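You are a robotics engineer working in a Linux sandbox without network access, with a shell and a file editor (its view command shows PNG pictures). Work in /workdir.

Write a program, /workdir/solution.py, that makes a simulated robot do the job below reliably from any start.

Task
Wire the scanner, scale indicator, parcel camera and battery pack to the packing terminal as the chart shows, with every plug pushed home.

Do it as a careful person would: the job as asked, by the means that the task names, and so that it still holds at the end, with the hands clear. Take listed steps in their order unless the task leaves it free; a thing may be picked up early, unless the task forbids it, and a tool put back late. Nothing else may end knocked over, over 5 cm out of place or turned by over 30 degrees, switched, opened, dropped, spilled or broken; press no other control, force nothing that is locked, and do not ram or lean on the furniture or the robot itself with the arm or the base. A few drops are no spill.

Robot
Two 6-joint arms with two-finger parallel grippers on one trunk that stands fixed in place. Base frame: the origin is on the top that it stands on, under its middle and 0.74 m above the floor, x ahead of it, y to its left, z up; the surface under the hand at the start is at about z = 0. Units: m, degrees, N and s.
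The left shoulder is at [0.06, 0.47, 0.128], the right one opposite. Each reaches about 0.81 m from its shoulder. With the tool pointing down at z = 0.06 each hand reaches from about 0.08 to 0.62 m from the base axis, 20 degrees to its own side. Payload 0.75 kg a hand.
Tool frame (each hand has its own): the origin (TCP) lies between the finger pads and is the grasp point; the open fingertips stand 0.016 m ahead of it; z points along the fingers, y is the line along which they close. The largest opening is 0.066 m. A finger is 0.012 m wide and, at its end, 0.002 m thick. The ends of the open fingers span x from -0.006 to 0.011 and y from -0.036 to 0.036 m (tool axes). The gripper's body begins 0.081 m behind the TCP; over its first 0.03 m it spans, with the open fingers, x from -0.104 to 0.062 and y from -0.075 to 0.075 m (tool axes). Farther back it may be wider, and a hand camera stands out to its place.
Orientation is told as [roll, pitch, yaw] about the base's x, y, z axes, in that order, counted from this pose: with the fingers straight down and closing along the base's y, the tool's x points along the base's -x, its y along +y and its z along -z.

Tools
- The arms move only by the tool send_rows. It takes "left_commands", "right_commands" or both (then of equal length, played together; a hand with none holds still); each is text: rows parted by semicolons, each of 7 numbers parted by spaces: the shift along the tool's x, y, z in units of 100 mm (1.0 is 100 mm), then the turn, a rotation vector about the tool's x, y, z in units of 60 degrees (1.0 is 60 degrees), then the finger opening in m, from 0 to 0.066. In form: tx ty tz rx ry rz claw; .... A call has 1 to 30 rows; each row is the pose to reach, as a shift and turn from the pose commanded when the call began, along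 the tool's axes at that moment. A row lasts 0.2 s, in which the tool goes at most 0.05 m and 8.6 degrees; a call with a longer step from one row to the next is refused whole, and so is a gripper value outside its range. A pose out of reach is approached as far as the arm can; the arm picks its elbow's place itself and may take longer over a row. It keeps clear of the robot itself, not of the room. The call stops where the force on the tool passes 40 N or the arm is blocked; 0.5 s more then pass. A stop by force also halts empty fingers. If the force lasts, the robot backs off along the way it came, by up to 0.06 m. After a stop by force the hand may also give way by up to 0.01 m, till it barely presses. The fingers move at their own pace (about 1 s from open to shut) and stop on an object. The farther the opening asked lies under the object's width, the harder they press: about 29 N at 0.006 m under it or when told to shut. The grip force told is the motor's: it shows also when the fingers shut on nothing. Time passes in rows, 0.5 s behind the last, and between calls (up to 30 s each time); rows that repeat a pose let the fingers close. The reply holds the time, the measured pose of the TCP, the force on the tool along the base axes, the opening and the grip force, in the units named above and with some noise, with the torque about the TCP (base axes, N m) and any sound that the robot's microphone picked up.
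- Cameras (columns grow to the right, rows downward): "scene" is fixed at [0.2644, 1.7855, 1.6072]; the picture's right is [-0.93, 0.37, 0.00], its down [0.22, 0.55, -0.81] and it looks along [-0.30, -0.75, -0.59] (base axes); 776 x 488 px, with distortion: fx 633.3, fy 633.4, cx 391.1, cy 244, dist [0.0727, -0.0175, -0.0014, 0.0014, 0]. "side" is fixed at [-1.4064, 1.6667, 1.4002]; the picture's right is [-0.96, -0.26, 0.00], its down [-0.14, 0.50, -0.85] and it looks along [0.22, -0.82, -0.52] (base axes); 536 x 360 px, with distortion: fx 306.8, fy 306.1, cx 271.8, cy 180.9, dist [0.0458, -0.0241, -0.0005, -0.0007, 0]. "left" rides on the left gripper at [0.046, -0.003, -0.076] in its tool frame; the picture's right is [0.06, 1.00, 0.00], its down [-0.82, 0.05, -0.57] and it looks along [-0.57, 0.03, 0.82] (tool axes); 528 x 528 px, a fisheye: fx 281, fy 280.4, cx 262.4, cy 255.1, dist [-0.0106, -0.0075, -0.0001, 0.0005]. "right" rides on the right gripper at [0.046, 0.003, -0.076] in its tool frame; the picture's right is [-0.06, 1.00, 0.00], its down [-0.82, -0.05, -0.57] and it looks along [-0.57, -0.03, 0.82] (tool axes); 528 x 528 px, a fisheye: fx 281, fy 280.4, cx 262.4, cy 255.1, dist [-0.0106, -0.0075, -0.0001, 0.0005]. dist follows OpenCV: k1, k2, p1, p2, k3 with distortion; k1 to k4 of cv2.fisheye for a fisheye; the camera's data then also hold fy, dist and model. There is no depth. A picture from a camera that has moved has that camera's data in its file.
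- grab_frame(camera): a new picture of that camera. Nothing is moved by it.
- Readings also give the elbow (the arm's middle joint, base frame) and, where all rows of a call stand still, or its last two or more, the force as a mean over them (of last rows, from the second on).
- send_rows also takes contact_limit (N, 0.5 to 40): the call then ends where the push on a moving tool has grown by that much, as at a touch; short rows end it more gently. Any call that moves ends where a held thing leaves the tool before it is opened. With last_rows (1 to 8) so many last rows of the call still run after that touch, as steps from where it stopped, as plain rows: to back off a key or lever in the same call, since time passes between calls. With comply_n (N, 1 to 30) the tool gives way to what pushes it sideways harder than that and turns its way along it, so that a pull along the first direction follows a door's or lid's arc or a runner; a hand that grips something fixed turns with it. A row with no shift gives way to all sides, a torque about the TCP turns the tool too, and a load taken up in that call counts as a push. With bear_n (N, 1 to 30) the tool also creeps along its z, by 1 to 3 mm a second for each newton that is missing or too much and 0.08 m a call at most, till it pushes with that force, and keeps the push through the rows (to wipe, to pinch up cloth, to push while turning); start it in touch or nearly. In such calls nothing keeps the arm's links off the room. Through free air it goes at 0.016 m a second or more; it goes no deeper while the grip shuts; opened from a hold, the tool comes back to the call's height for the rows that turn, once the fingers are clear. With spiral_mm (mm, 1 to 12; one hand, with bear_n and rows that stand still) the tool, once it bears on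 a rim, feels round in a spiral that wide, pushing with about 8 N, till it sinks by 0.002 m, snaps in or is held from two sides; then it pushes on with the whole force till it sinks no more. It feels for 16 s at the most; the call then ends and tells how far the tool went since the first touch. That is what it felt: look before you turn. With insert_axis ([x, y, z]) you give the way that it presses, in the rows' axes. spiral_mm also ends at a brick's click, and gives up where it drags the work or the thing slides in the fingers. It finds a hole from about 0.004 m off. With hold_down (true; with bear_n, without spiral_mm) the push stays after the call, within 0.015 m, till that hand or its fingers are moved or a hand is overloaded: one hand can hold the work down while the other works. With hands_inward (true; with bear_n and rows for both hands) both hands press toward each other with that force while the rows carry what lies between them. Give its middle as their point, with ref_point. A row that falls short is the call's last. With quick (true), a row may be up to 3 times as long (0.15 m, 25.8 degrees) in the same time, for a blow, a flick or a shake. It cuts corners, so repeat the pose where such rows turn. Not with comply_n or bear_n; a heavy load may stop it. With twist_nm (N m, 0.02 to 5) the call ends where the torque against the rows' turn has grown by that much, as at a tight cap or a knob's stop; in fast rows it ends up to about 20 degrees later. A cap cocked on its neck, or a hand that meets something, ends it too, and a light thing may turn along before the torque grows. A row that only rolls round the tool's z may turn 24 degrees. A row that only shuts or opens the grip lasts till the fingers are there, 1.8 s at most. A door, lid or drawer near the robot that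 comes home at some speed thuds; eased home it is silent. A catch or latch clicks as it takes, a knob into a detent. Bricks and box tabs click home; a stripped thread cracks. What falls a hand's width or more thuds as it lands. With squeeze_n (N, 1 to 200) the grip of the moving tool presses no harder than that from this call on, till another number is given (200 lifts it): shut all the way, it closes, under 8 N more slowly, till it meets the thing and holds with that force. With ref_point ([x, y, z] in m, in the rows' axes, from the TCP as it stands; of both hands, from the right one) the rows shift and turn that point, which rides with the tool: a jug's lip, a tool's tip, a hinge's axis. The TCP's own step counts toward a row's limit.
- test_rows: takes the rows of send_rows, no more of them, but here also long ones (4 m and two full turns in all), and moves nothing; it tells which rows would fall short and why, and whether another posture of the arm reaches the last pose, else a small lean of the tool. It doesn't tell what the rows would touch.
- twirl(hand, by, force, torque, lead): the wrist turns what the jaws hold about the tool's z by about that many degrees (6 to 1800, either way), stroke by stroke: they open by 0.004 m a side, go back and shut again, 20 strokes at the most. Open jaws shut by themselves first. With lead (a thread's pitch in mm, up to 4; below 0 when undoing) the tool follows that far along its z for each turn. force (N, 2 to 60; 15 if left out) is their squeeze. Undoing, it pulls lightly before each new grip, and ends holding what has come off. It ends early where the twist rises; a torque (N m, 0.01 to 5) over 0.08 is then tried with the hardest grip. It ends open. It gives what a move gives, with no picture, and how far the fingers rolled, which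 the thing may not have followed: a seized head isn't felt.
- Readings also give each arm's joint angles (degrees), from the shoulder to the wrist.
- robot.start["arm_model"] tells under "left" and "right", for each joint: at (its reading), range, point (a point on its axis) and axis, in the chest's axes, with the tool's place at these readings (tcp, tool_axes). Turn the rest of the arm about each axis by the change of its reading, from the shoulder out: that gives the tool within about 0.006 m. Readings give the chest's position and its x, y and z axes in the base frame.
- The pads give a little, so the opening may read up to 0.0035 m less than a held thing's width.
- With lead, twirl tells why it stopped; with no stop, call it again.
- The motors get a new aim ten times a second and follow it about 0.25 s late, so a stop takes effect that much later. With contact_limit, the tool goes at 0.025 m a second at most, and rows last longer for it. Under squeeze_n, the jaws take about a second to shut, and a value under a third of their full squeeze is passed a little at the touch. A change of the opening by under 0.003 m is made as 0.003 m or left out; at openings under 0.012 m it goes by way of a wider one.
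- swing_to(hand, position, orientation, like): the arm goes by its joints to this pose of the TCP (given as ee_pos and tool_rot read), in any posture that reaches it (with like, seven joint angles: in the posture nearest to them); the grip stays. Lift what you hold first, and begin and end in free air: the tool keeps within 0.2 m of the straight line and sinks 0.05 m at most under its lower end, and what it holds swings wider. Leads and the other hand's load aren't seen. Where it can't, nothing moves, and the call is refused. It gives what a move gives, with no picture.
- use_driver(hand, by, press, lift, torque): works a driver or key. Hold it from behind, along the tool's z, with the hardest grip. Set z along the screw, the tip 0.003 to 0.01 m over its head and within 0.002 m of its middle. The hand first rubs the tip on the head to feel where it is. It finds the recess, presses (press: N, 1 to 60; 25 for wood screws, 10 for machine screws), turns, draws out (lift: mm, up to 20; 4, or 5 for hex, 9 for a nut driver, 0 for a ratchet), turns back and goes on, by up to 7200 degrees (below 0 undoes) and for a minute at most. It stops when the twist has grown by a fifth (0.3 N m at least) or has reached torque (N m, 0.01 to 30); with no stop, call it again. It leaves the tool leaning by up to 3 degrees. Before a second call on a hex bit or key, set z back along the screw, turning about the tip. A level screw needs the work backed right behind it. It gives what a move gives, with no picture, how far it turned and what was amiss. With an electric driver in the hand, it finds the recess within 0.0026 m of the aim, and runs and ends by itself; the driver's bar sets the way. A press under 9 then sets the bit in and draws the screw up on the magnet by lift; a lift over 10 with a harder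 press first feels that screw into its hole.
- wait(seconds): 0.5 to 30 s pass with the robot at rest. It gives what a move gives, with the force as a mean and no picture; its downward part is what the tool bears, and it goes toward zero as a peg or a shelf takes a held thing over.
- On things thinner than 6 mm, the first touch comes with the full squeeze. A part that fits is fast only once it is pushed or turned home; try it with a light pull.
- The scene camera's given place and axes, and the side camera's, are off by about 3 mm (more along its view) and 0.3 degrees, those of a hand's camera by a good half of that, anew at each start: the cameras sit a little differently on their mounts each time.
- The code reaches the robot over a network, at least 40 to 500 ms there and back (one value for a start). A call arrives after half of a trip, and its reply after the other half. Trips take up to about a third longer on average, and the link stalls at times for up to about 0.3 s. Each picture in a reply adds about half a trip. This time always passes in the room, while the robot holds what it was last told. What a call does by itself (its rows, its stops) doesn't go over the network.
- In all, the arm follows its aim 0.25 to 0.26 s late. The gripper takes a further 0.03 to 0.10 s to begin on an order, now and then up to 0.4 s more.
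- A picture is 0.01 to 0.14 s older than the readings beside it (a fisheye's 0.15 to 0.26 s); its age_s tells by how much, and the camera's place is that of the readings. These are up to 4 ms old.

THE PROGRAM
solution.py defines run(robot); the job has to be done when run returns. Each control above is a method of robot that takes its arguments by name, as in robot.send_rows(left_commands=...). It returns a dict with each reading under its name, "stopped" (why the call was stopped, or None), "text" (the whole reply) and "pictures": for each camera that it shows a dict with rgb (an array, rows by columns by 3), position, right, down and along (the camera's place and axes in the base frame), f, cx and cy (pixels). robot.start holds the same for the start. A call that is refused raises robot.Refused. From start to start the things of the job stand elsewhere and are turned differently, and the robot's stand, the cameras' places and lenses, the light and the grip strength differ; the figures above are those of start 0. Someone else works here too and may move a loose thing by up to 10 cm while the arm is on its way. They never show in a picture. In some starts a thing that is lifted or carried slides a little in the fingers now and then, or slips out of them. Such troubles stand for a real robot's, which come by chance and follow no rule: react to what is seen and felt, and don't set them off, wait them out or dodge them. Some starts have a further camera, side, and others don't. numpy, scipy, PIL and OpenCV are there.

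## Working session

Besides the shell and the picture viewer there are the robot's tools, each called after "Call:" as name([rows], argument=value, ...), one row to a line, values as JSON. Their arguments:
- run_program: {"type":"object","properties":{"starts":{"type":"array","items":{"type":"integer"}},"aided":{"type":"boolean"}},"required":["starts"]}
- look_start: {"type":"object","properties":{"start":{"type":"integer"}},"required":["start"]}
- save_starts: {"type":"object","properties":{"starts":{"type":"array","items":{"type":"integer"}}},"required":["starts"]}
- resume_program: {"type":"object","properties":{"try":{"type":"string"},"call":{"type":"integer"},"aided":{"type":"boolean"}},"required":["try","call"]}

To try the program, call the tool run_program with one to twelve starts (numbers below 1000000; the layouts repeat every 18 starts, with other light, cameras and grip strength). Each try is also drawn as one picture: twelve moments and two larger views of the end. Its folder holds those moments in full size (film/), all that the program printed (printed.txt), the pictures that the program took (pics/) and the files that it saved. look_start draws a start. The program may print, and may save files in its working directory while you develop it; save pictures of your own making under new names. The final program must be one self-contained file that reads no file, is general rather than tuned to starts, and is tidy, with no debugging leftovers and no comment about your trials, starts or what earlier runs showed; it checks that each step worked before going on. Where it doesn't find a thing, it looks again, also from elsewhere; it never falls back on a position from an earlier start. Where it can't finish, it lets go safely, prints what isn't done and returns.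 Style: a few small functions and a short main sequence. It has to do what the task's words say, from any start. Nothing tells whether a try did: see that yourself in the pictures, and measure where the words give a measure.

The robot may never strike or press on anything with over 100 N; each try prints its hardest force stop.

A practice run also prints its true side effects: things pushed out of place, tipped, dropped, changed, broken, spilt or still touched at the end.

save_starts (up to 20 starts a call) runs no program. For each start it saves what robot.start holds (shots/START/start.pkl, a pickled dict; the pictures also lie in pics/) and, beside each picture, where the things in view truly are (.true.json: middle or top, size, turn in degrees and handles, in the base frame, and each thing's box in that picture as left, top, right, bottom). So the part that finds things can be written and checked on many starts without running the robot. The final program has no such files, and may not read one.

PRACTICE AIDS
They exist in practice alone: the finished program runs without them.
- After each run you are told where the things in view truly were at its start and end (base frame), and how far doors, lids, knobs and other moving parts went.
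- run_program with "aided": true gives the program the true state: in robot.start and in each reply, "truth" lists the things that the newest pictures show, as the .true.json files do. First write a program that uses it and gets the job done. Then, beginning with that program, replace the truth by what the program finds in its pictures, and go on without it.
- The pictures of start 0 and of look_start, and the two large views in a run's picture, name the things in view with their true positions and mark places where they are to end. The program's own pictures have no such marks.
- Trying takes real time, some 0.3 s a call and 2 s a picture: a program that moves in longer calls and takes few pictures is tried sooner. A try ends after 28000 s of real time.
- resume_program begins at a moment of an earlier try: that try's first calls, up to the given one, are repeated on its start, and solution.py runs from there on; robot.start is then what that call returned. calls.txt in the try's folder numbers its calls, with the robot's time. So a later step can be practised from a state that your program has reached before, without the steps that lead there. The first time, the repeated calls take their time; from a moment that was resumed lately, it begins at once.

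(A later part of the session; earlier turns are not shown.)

Call:
run_program(starts=[549,550,551,552,553,554,555,556,557])

```text
start 549: the program ran to its end; ended at 586 s after 336 calls; force stops 0; side effects: none; picture: runs/036_start549/film.png
truly, at the start (base frame, m): yellow lead middle [0.321, 0.419, 0.003]; yellow plug middle [0.437, 0.391, 0.006], turned -125.0 degrees; yellow plug middle [0.387, 0.32, 0.006], turned -125.0 degrees; white lead middle [0.242, 0.223, 0.004]; white plug middle [0.356, 0.267, 0.006], turned -90.0 degrees; white plug middle [0.356, 0.181, 0.006], turned -90.0 degrees; blue lead middle [0.282, 0.182, 0.003]; blue plug middle [0.393, 0.23, 0.007], turned -87.0 degrees; blue plug middle [0.397, 0.144, 0.007], turned -87.0 degrees; red lead middle [0.248, 0.019, 0.003]; red plug middle [0.365, -0.004, 0.007], turned -123.0 degrees; red plug middle [0.319, -0.077, 0.007], turned -123.0 degrees; ink carton middle [0.358, -0.45, 0.025], turned -90.0 degrees; green ink bottle middle [0.431, -0.59, 0.04], turned -110.0 degrees; blue ink bottle middle [0.357, -0.59, 0.04], turned -110.0 degrees; green ink bottle middle [0.283, -0.59, 0.04], turned -90.0 degrees
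truly, at the end (base frame, m): yellow lead middle [0.362, 0.315, 0.02]; yellow plug middle [0.457, 0.435, 0.032], turned -89.0 degrees; yellow plug middle [0.457, 0.195, 0.032], turned -90.0 degrees; white lead middle [0.348, 0.291, 0.015]; white plug middle [0.46, 0.335, 0.032], turned -90.0 degrees; white plug middle [0.46, 0.245, 0.032], turned -90.0 degrees; blue lead middle [0.348, 0.049, 0.015]; blue plug middle [0.459, 0.095, 0.032], turned -90.0 degrees; blue plug middle [0.459, 0.005, 0.032], turned -90.0 degrees; red lead middle [0.362, 0.026, 0.021]; red plug middle [0.458, 0.145, 0.032], turned -90.0 degrees; red plug middle [0.458, -0.095, 0.032], turned -90.0 degrees; ink carton middle [0.358, -0.45, 0.025], turned -90.0 degrees; long divider strip middle [0.292, -0.25, 0.033], turned -90.0 degrees; long divider strip middle [0.336, -0.25, 0.033], turned -90.0 degrees; short divider strip middle [0.38, -0.25, 0.033], turned -90.0 degrees
All four leads are wired, with every plug home.

start 550: the program ran to its end; ended at 482 s after 303 calls; force stops 0; side effects: none; picture: runs/036_start550/film.png
truly, at the start (base frame, m): yellow lead middle [0.299, 0.456, 0.003]; yellow plug middle [0.418, 0.456, 0.006], turned -111.0 degrees; yellow plug middle [0.387, 0.375, 0.006], turned -111.0 degrees; white lead middle [0.271, 0.287, 0.003]; white plug middle [0.39, 0.314, 0.006], turned -98.0 degrees; white plug middle [0.377, 0.228, 0.006], turned -98.0 degrees; blue lead middle [0.26, 0.148, 0.003]; blue plug middle [0.381, 0.153, 0.007], turned -108.0 degrees; blue plug middle [0.354, 0.071, 0.007], turned -108.0 degrees; red lead middle [0.32, 0.085, 0.004]; red plug middle [0.438, 0.072, 0.007], turned -117.0 degrees;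 red plug middle [0.399, -0.005, 0.007], turned -117.0 degrees; ink carton middle [0.358, -0.45, 0.025], turned -90.0 degrees; green ink bottle middle [0.431, -0.59, 0.04], turned -110.0 degrees; blue ink bottle middle [0.357, -0.59, 0.04], turned -110.0 degrees; green ink bottle middle [0.283, -0.59, 0.04], turned -90.0 degrees
truly, at the end (base frame, m): yellow lead middle [0.362, 0.315, 0.02]; yellow plug middle [0.457, 0.435, 0.032], turned -90.0 degrees; yellow plug middle [0.457, 0.195, 0.032], turned -90.0 degrees; white lead middle [0.348, 0.291, 0.015]; white plug middle [0.46, 0.335, 0.032], turned -90.0 degrees; white plug middle [0.46, 0.245, 0.032], turned -90.0 degrees; blue lead middle [0.348, 0.049, 0.015]; blue plug middle [0.459, 0.095, 0.032], turned -90.0 degrees; blue plug middle [0.459, 0.005, 0.032], turned -90.0 degrees; red lead middle [0.362, 0.025, 0.02]; red plug middle [0.458, 0.145, 0.032], turned -90.0 degrees; red plug middle [0.458, -0.095, 0.032], turned -90.0 degrees; ink carton middle [0.358, -0.45, 0.025], turned -90.0 degrees; long divider strip middle [0.292, -0.25, 0.033], turned -90.0 degrees; long divider strip middle [0.336, -0.25, 0.033], turned -90.0 degrees; short divider strip middle [0.38, -0.25, 0.033], turned -90.0 degrees
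All four leads are wired, with every plug home.

start 551: the program ran to its end; ended at 422 s after 292 calls; force stops 0; side effects: none; picture: runs/036_start551/film.png
truly, at the start (base frame, m): yellow lead middle [0.278, 0.333, 0.003]; yellow plug middle [0.392, 0.37, 0.006], turned -93.0 degrees; yellow plug middle [0.387, 0.284, 0.006], turned -93.0 degrees; white lead middle [0.254, 0.167, 0.003]; white plug middle [0.375, 0.167, 0.006], turned -111.0 degrees; white plug middle [0.345, 0.086, 0.006], turned -111.0 degrees; blue lead middle [0.256, 0.003, 0.003]; blue plug middle [0.376, 0.023, 0.007], turned -101.0 degrees; blue plug middle [0.359, -0.061, 0.007], turned -101.0 degrees; red lead middle [0.309, -0.201, 0.003]; red plug middle [0.391, -0.115, 0.007], turned -65.0 degrees; red plug middle [0.428, -0.192, 0.007], turned -65.0 degrees; long divider strip middle [0.292, -0.35, 0.033], turned -90.0 degrees; long divider strip middle [0.336, -0.35, 0.033], turned -90.0 degrees; short divider strip middle [0.38, -0.35, 0.033], turned -90.0 degrees; wiring chart middle [0.666, 0.07, 0.165], turned -91.0 degrees
truly, at the end (base frame, m): yellow lead middle [0.362, 0.215, 0.02]; yellow plug middle [0.457, 0.335, 0.032], turned -90.0 degrees; yellow plug middle [0.457, 0.095, 0.032], turned -90.0 degrees; white lead middle [0.348, 0.191, 0.015]; white plug middle [0.46, 0.235, 0.032], turned -90.0 degrees; white plug middle [0.46, 0.145, 0.032], turned -90.0 degrees; blue lead middle [0.348, -0.051, 0.015]; blue plug middle [0.459, -0.005, 0.032], turned -90.0 degrees; blue plug middle [0.459, -0.095, 0.032], turned -90.0 degrees; red lead middle [0.362, -0.074, 0.02]; red plug middle [0.458, 0.045, 0.032], turned -90.0 degrees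; red plug middle [0.458, -0.195, 0.032], turned -90.0 degrees; long divider strip middle [0.292, -0.35, 0.033], turned -90.0 degrees; long divider strip middle [0.336, -0.35, 0.033], turned -90.0 degrees; short divider strip middle [0.38, -0.35, 0.033], turned -90.0 degrees; strip stand middle [0.358, -0.35, 0.011], turned -90.0 degrees
All four leads are wired, with every plug home.

start 552: the program ran to its end; ended at 616 s after 431 calls; force stops 2, the hardest at 40 N; side effects: none; picture: runs/036_start552/film.png
truly, at the start (base frame, m): yellow lead middle [0.303, 0.255, 0.003]; yellow plug middle [0.379, 0.347, 0.006], turned -61.0 degrees; yellow plug middle [0.421, 0.272, 0.006], turned -61.0 degrees; white lead middle [0.246, 0.095, 0.004]; white plug middle [0.338, 0.184, 0.006], turned -63.0 degrees; white plug middle [0.361, 0.101, 0.006], turned -63.0 degrees; blue lead middle [0.272, 0.008, 0.004]; blue plug middle [0.381, 0.061, 0.007], turned -81.0 degrees; blue plug middle [0.389, -0.022, 0.007], turned -86.0 degrees; red lead middle [0.264, -0.132, 0.003]; red plug middle [0.383, -0.126, 0.007], turned -109.0 degrees; red plug middle [0.356, -0.208, 0.007], turned -109.0 degrees; long divider strip middle [0.336, -0.35, 0.033], turned -90.0 degrees; short divider strip middle [0.38, -0.35, 0.033], turned -90.0 degrees; long divider strip middle [0.292, -0.35, 0.033], turned -90.0 degrees; short divider strip middle [0.424, -0.35, 0.033], turned -90.0 degrees
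truly, at the end (base frame, m): yellow lead middle [0.362, 0.214, 0.02]; yellow plug middle [0.457, 0.334, 0.032], turned -88.0 degrees; yellow plug middle [0.457, 0.095, 0.032], turned -90.0 degrees; white lead middle [0.349, 0.196, 0.015]; white plug middle [0.46, 0.235, 0.032], turned -90.0 degrees; white plug middle [0.46, 0.145, 0.032], turned -90.0 degrees; blue lead middle [0.349, -0.045, 0.013]; blue plug middle [0.459, -0.005, 0.032], turned -90.0 degrees; blue plug middle [0.459, -0.095, 0.032], turned -91.0 degrees; red lead middle [0.363, -0.075, 0.02]; red plug middle [0.458, 0.045, 0.032], turned -90.0 degrees; red plug middle [0.458, -0.195, 0.032], turned -90.0 degrees; long divider strip middle [0.292, -0.35, 0.033], turned -90.0 degrees; long divider strip middle [0.336, -0.35, 0.033], turned -90.0 degrees; short divider strip middle [0.38, -0.35, 0.033], turned -90.0 degrees; strip stand middle [0.358, -0.35, 0.011], turned -90.0 degrees
Trying anew: the blue plug isn't where it was
Trying anew: the fingers missed the white cable
All four leads are wired, with every plug home.

start 553: the program ran to its end; ended at 477 s after 312 calls; force stops 0; side effects: none; picture: runs/036_start553/film.png
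truly, at the start (base frame, m): yellow lead middle [0.29, 0.309, 0.003]; yellow plug middle [0.399, 0.356, 0.006], turned -88.0 degrees; yellow plug middle [0.402, 0.27, 0.006], turned -88.0 degrees; white lead middle [0.274, 0.191, 0.003]; white plug middle [0.394, 0.211, 0.006], turned -101.0 degrees; white plug middle [0.378, 0.127, 0.006], turned -101.0 degrees; blue lead middle [0.295, 0.043, 0.003]; blue plug middle [0.414, 0.069, 0.007], turned -98.0 degrees; blue plug middle [0.401, -0.016, 0.007], turned -98.0 degrees; red lead middle [0.292, -0.19, 0.003]; red plug middle [0.363, -0.094, 0.007], turned -58.0 degrees; red plug middle [0.409, -0.167, 0.007], turned -58.0 degrees; wiring chart middle [0.665, 0.057, 0.165], turned -88.0 degrees; long divider strip middle [0.336, -0.35, 0.033], turned -90.0 degrees; short divider strip middle [0.38, -0.35, 0.033], turned -90.0 degrees; long divider strip middle [0.292, -0.35, 0.033], turned -90.0 degrees
truly, at the end (base frame, m): yellow lead middle [0.362, 0.215, 0.02]; yellow plug middle [0.457, 0.335, 0.032], turned -90.0 degrees; yellow plug middle [0.457, 0.095, 0.032], turned -90.0 degrees; white lead middle [0.348, 0.191, 0.015]; white plug middle [0.46, 0.235, 0.032], turned -90.0 degrees; white plug middle [0.46, 0.145, 0.032], turned -90.0 degrees; blue lead middle [0.348, -0.051, 0.015]; blue plug middle [0.459, -0.005, 0.032], turned -90.0 degrees; blue plug middle [0.459, -0.095, 0.032], turned -90.0 degrees; red lead middle [0.362, -0.074, 0.02]; red plug middle [0.458, 0.045, 0.032], turned -90.0 degrees; red plug middle [0.458, -0.195, 0.032], turned -90.0 degrees; long divider strip middle [0.292, -0.35, 0.033], turned -90.0 degrees; long divider strip middle [0.336, -0.35, 0.033], turned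 -90.0 degrees; short divider strip middle [0.38, -0.35, 0.033], turned -90.0 degrees; strip stand middle [0.358, -0.35, 0.011], turned -90.0 degrees
All four leads are wired, with every plug home.

start 554: the program ran to its end; ended at 563 s after 352 calls; force stops 2, the hardest at 40 N; side effects: none; picture: runs/036_start554/film.png
truly, at the start (base frame, m): yellow lead middle [0.325, 0.24, 0.003]; yellow plug middle [0.4, 0.323, 0.006], turned -55.0 degrees; yellow plug middle [0.449, 0.252, 0.006], turned -55.0 degrees; white lead middle [0.267, 0.144, 0.003]; white plug middle [0.379, 0.192, 0.006], turned -87.0 degrees; white plug middle [0.383, 0.107, 0.006], turned -87.0 degrees; blue lead middle [0.307, -0.039, 0.005]; blue plug middle [0.398, 0.035, 0.007], turned -68.0 degrees; blue plug middle [0.429, -0.045, 0.007], turned -68.0 degrees; red lead middle [0.178, -0.057, 0.003]; red plug middle [0.29, -0.015, 0.007], turned -91.0 degrees; red plug middle [0.289, -0.101, 0.007], turned -91.0 degrees; wiring chart middle [0.674, 0.146, 0.165], turned -91.0 degrees; long divider strip middle [0.336, -0.35, 0.033], turned -90.0 degrees; short divider strip middle [0.38, -0.35, 0.033], turned -90.0 degrees; long divider strip middle [0.292, -0.35, 0.033], turned -90.0 degrees
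truly, at the end (base frame, m): yellow lead middle [0.363, 0.221, 0.02]; yellow plug middle [0.457, 0.335, 0.032], turned -90.0 degrees; yellow plug middle [0.457, 0.095, 0.032], turned -90.0 degrees; white lead middle [0.348, 0.191, 0.015]; white plug middle [0.46, 0.235, 0.032], turned -90.0 degrees; white plug middle [0.46, 0.145, 0.032], turned -90.0 degrees; blue lead middle [0.35, -0.042, 0.015]; blue plug middle [0.459, -0.005, 0.032], turned -90.0 degrees; blue plug middle [0.459, -0.095, 0.032], turned -89.0 degrees; red lead middle [0.363, -0.074, 0.017]; red plug middle [0.458, 0.045, 0.032], turned -90.0 degrees; red plug middle [0.458, -0.195, 0.032], turned -90.0 degrees; long divider strip middle [0.292, -0.35, 0.033], turned -90.0 degrees; long divider strip middle [0.336, -0.35, 0.033], turned -90.0 degrees; short divider strip middle [0.38, -0.35, 0.033], turned -90.0 degrees; strip stand middle [0.358, -0.35, 0.011], turned -90.0 degrees
Trying anew: a cable lies too near the red plug
All four leads are wired, with every plug home.

start 555: the program ran to its end; ended at 484 s after 363 calls; force stops 0; side effects: none; picture: runs/036_start555/film.png
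truly, at the start (base frame, m): yellow lead middle [0.185, 0.168, 0.003]; yellow plug middle [0.282, 0.238, 0.006], turned -75.0 degrees; yellow plug middle [0.304, 0.155, 0.006], turned -75.0 degrees; white lead middle [0.304, 0.12, 0.004]; white plug middle [0.418, 0.158, 0.006], turned -92.0 degrees; white plug middle [0.415, 0.072, 0.006], turned -92.0 degrees; blue lead middle [0.296, 0.074, 0.003]; blue plug middle [0.409, 0.118, 0.007], turned -90.0 degrees; blue plug middle [0.409, 0.032, 0.007], turned -90.0 degrees; red lead middle [0.283, -0.05, 0.003]; red plug middle [0.395, -0.009, 0.007], turned -91.0 degrees; red plug middle [0.394, -0.095, 0.007], turned -91.0 degrees; long divider strip middle [0.292, -0.35, 0.033], turned -90.0 degrees; long divider strip middle [0.336, -0.35, 0.033], turned -90.0 degrees; short divider strip middle [0.38, -0.35, 0.033], turned -90.0 degrees; strip stand middle [0.358, -0.35, 0.011], turned -90.0 degrees
truly, at the end (base frame, m): yellow lead middle [0.363, 0.215, 0.019]; yellow plug middle [0.457, 0.335, 0.032], turned -90.0 degrees; yellow plug middle [0.457, 0.095, 0.032], turned -90.0 degrees; white lead middle [0.349, 0.191, 0.014]; white plug middle [0.46, 0.235, 0.032], turned -90.0 degrees; white plug middle [0.46, 0.145, 0.032], turned -90.0 degrees; blue lead middle [0.348, -0.047, 0.015]; blue plug middle [0.459, -0.005, 0.032], turned -90.0 degrees; blue plug middle [0.46, -0.095, 0.032], turned -90.0 degrees; red lead middle [0.364, -0.072, 0.016]; red plug middle [0.458, 0.045, 0.032], turned -90.0 degrees; red plug middle [0.458, -0.195, 0.032], turned -90.0 degrees; long divider strip middle [0.292, -0.35, 0.033], turned -90.0 degrees; long divider strip middle [0.336, -0.35, 0.033], turned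 -90.0 degrees; short divider strip middle [0.38, -0.35, 0.033], turned -90.0 degrees; strip stand middle [0.358, -0.35, 0.011], turned -90.0 degrees
All four leads are wired, with every plug home.

start 556: the program ran to its end; ended at 558 s after 377 calls; force stops 1, the hardest at 40 N; side effects: none; picture: runs/036_start556/film.png
truly, at the start (base frame, m): yellow lead middle [0.191, 0.234, 0.003]; yellow plug middle [0.287, 0.304, 0.006], turned -75.0 degrees; yellow plug middle [0.309, 0.221, 0.006], turned -75.0 degrees; white lead middle [0.307, 0.097, 0.004]; white plug middle [0.383, 0.192, 0.006], turned -59.0 degrees; white plug middle [0.427, 0.118, 0.006], turned -59.0 degrees; blue lead middle [0.295, 0.039, 0.003]; blue plug middle [0.412, 0.067, 0.007], turned -98.0 degrees; blue plug middle [0.402, -0.019, 0.007], turned -97.0 degrees; red lead middle [0.322, -0.149, 0.003]; red plug middle [0.411, -0.069, 0.007], turned -69.0 degrees; red plug middle [0.441, -0.149, 0.007], turned -69.0 degrees; long divider strip middle [0.336, -0.35, 0.033], turned -90.0 degrees; short divider strip middle [0.38, -0.35, 0.033], turned -90.0 degrees; long divider strip middle [0.292, -0.35, 0.033], turned -90.0 degrees; short divider strip middle [0.424, -0.35, 0.033], turned -90.0 degrees
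truly, at the end (base frame, m): yellow lead middle [0.363, 0.215, 0.02]; yellow plug middle [0.457, 0.335, 0.032], turned -90.0 degrees; yellow plug middle [0.457, 0.095, 0.032], turned -90.0 degrees; white lead middle [0.348, 0.19, 0.015]; white plug middle [0.46, 0.235, 0.032], turned -90.0 degrees; white plug middle [0.46, 0.145, 0.032], turned -90.0 degrees; blue lead middle [0.35, -0.048, 0.011]; blue plug middle [0.459, -0.005, 0.032], turned -90.0 degrees; blue plug middle [0.459, -0.095, 0.032], turned -90.0 degrees; red lead middle [0.363, -0.074, 0.019]; red plug middle [0.458, 0.045, 0.032], turned -91.0 degrees; red plug middle [0.458, -0.195, 0.032], turned -90.0 degrees; long divider strip middle [0.292, -0.35, 0.033], turned -90.0 degrees; long divider strip middle [0.336, -0.35, 0.033], turned -90.0 degrees; short divider strip middle [0.38, -0.35, 0.033], turned -90.0 degrees; strip stand middle [0.358, -0.35, 0.011], turned -90.0 degrees
All four leads are wired, with every plug home.

start 557: the program ran to its end; ended at 442 s after 339 calls; force stops 0; side effects: none; picture: runs/036_start557/film.png
truly, at the start (base frame, m): yellow lead middle [0.251, 0.391, 0.003]; yellow plug middle [0.356, 0.445, 0.006], turned -84.0 degrees; yellow plug middle [0.366, 0.36, 0.006], turned -84.0 degrees; white lead middle [0.219, 0.251, 0.003]; white plug middle [0.327, 0.308, 0.006], turned -83.0 degrees; white plug middle [0.338, 0.223, 0.006], turned -83.0 degrees; blue lead middle [0.212, 0.114, 0.004]; blue plug middle [0.333, 0.125, 0.007], turned -106.0 degrees; blue plug middle [0.309, 0.042, 0.007], turned -105.0 degrees; red lead middle [0.271, 0.032, 0.003]; red plug middle [0.389, 0.047, 0.007], turned -104.0 degrees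; red plug middle [0.37, -0.037, 0.007], turned -104.0 degrees; ink carton middle [0.308, -0.45, 0.025], turned -90.0 degrees; green ink bottle middle [0.381, -0.59, 0.04], turned -110.0 degrees; ink carton leaflet middle [0.587, -0.45, 0.133], turned -90.0 degrees; blue ink bottle middle [0.307, -0.59, 0.04], turned -110.0 degrees
truly, at the end (base frame, m): yellow lead middle [0.312, 0.315, 0.021]; yellow plug middle [0.407, 0.435, 0.032], turned -90.0 degrees; yellow plug middle [0.407, 0.195, 0.032], turned -90.0 degrees; white lead middle [0.298, 0.291, 0.015]; white plug middle [0.41, 0.335, 0.032], turned -90.0 degrees; white plug middle [0.41, 0.245, 0.032], turned -90.0 degrees; blue lead middle [0.298, 0.051, 0.015]; blue plug middle [0.409, 0.095, 0.032], turned -90.0 degrees; blue plug middle [0.409, 0.005, 0.032], turned -90.0 degrees; red lead middle [0.313, 0.027, 0.017]; red plug middle [0.408, 0.145, 0.033], turned -90.0 degrees; red plug middle [0.408, -0.095, 0.032], turned -91.0 degrees; ink carton middle [0.308, -0.45, 0.025], turned -90.0 degrees; long divider strip middle [0.286, -0.25, 0.033], turned -90.0 degrees; short divider strip middle [0.33, -0.25, 0.033], turned -90.0 degrees; long divider strip middle [0.242, -0.25, 0.033], turned -90.0 degrees
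Trying anew: a cable lies too near the blue plug
All four leads are wired, with every plug home.
```

```bash
cd /workdir && md5sum solution.py runs/03[456]_*/solution.py | awk '{print $1}' | sort | uniq -c; grep -nE "open\(|pickle|truth|dbg|DBG|start [0-9]|TODO" solution.py; grep -n "#" solution.py | grep -v "# -----" | cut -c1-150; tail -12 solution.py; python - <<'EOF'
import glob,cv2,numpy as np,os
d='/workdir/runs/036_start552'
grabs=[int(l.split()[0]) for l in open(d+'/calls.txt') if 'grab_frame' in l]
fs=sorted(f for f in glob.glob(d+'/pics/*.png') if not os.path.basename(f).startswith('000'))
ims=[]
for c in [c for c in grabs if 95<c<345]:
    im=cv2.imread(fs[grabs.index(c)])[::-1,::-1][130:500,80:450]
    im=cv2.resize((255*(im/255.)**.7).astype(np.uint8),(180,180),interpolation=cv2.INTER_AREA); cv2.putText(im,f'{c}',(5,16),0,0.5,(0,255,255),2); ims.append(im)
while len(ims)%10: ims.append(ims[0]*0)
cv2.imwrite('/workdir/view/a.png',np.vstack([np.hstack(ims[i:i+10]) for i in range(0,len(ims),10)]))
EOF
```

```text
     20 1cca89f736631d6c92fdad7cb82abc23
21:LABELS = [  # text, y, z, letter height (mm), +1 for light print and -1 for dark
29:MOUTHS = [  # y, width, height (mm), round, rimmed
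32:GLYPHS = {  # advance, left and right end of the ink, where a capital is 1409 high
395:LEADS = [  # as the chart has them: y of the device's and the terminal's socket, half the plug's body, its tip's length
403:RELIEF = np.array([[-15, 4.0], [-25, 2.8]]) * MM  # place along the plug and radius, at both ends
615:MOST_LAG = 7.0 * DEG  # the waist counts as blocked a little beyond this; a harder push has to slant
616:STIFFNESS = np.array([85, 260, 250, 75, 85, 50.0])  # N m for each radian that a joint is off its command
777:FINGERTIP = np.array([3, 0, 16]) * MM  # the middle of the fingers' end edge in the tool's frame
778:FIXTURES = np.array([  # boxes that the hands keep off: x from, y from, y to, z to (mm)
779:    (0, -305, 305, 64), (3, 232, 298, 130), (15, 128, 202, 100), (8, -190, -140, 125),  # the devices
780:    (-230, -900, -340, 58)]) * MM  # the bench next to them, where other work stands
959:LOOKOUTS = ((0.29, 0.16, 30), (0.31, 0.06, 30), (0.33, 0.26, 25), (0.35, 0.16, 30), (0.25, 0.1, 35))  # x, y, pitch
1079:SETBACKS = (Trouble, ValueError, cv2.error)  # the last two come of a picture that shows nothing to fit
1162:            hold.move(drawn_back, stride=8 * MM)  # from under a cable that may lie across it
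        if len(self.home) == len(SOCKETS):
            print("All four leads are wired, with every plug home.")


def run(robot):
    job = Job(Hands(robot))
    try:
        job.hands.locate_row()
        job.work()
    except SETBACKS as trouble:
        print("Giving up:", trouble)
    job.report()
```

View /workdir/view/a.png

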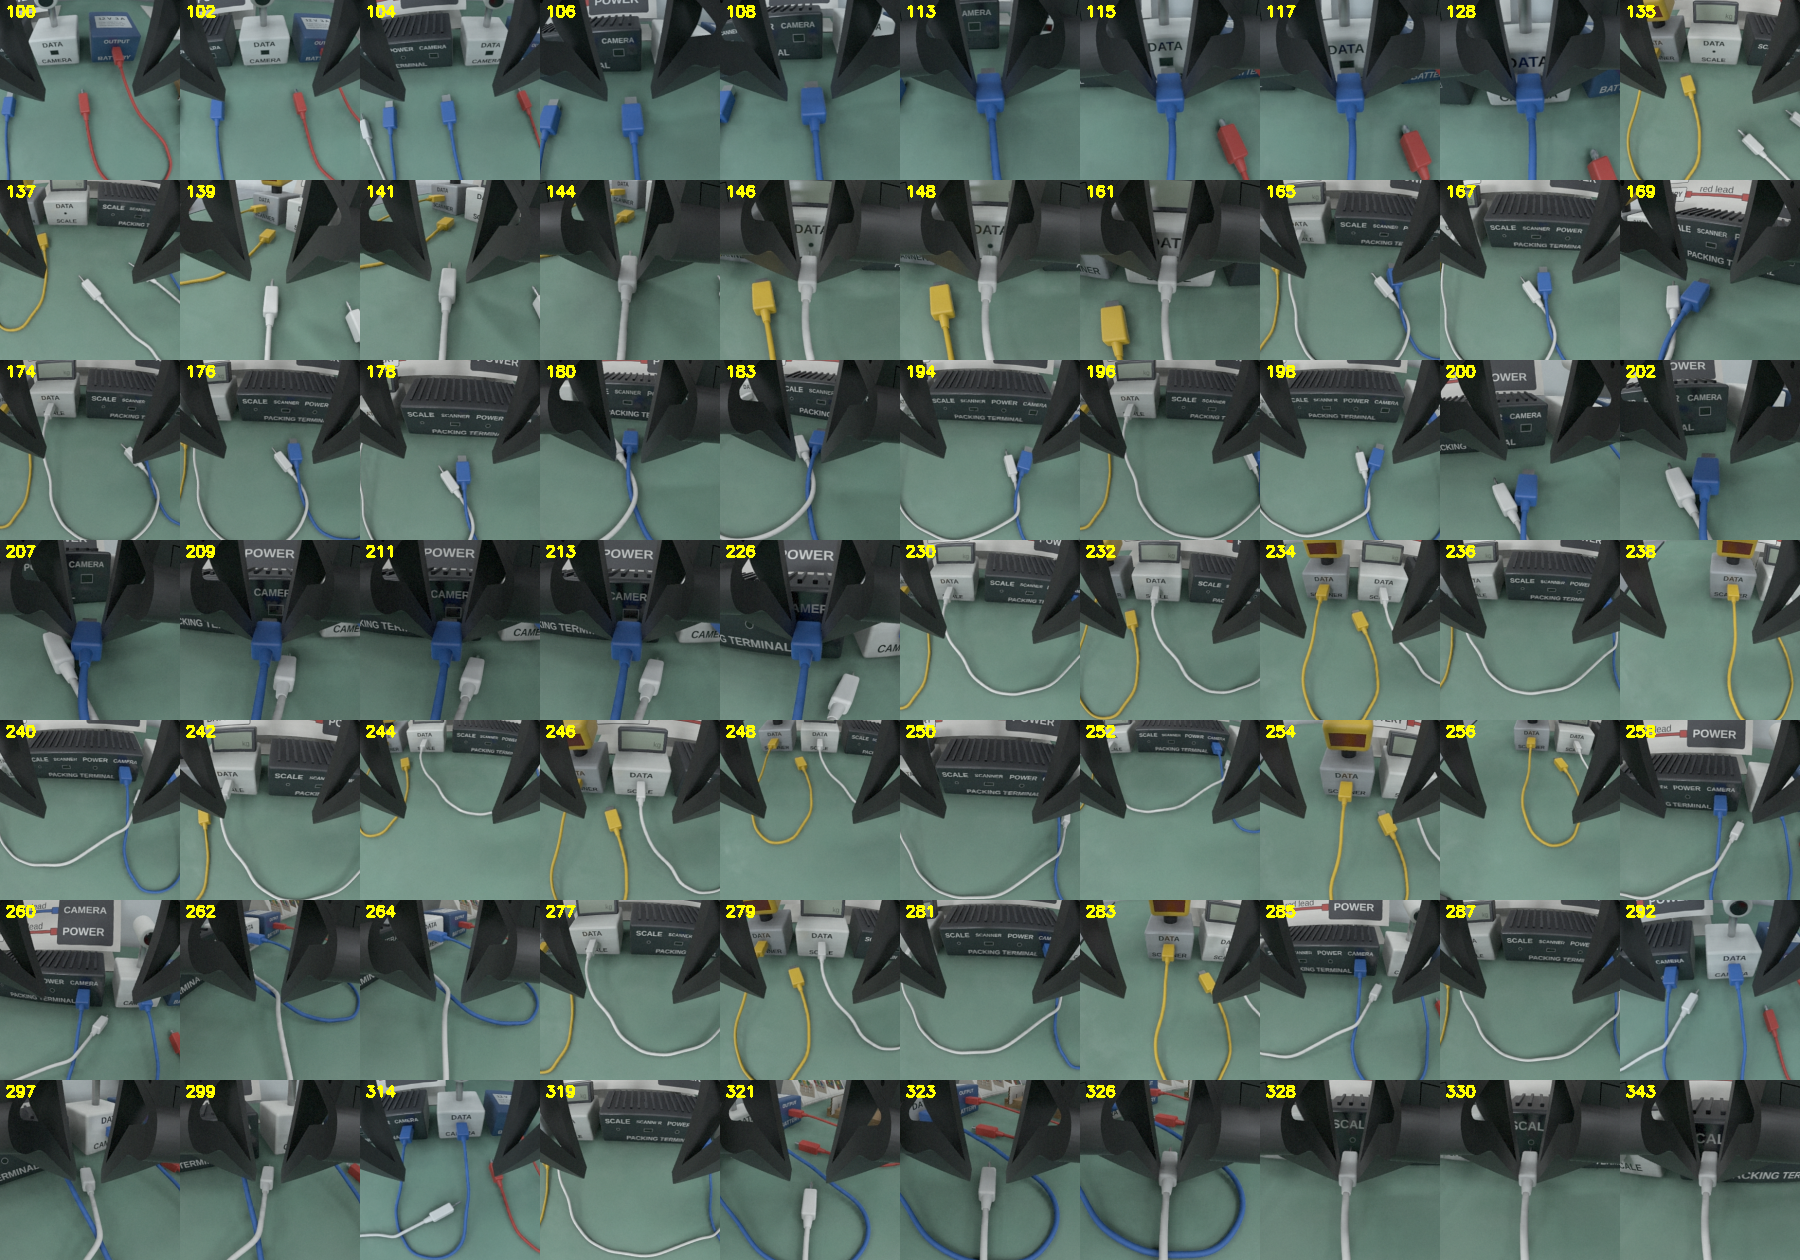

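View /workdir/runs/036_start552/film.png

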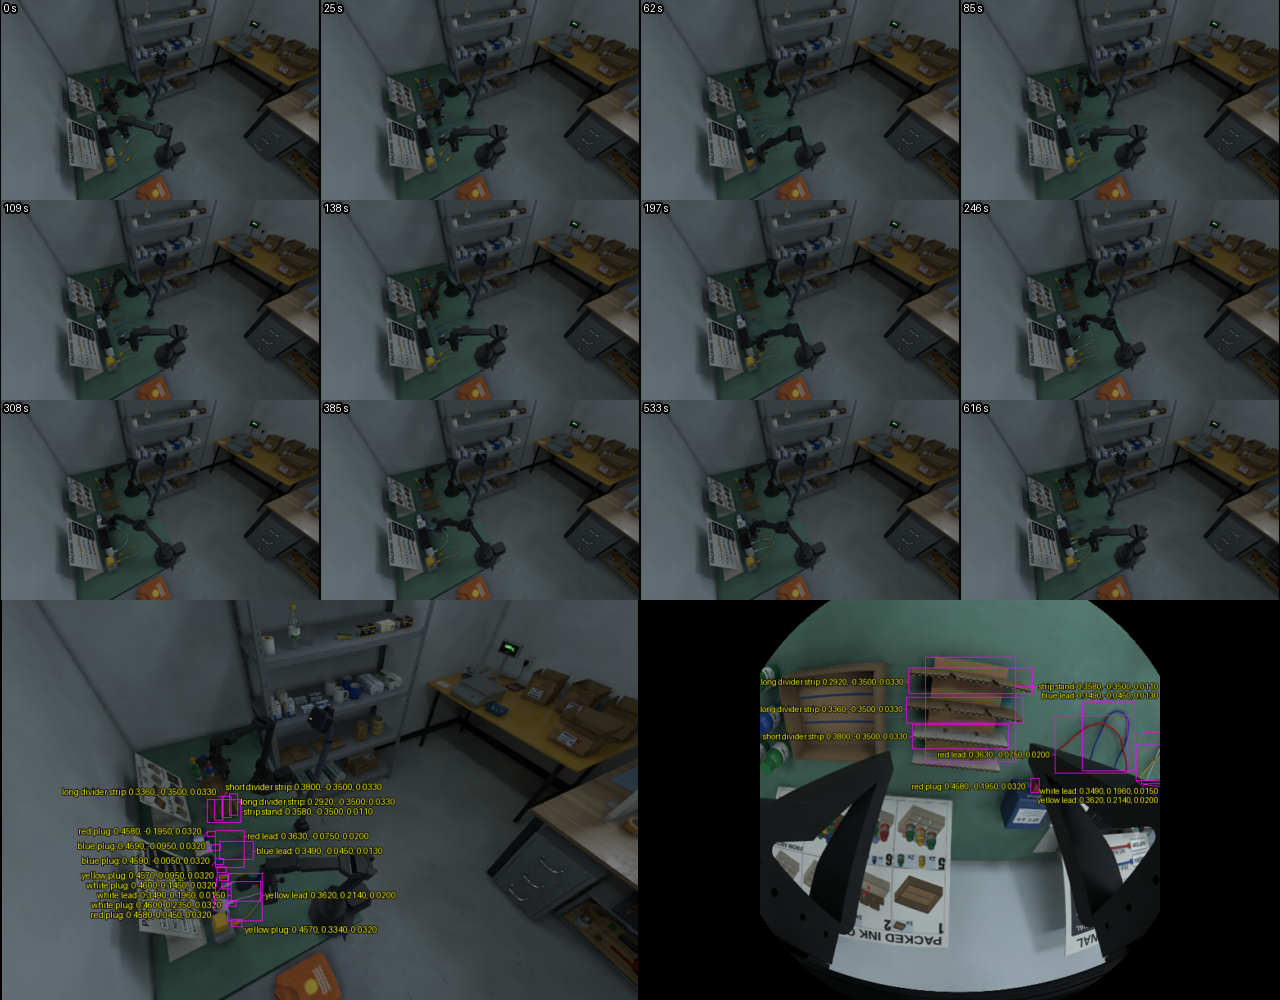

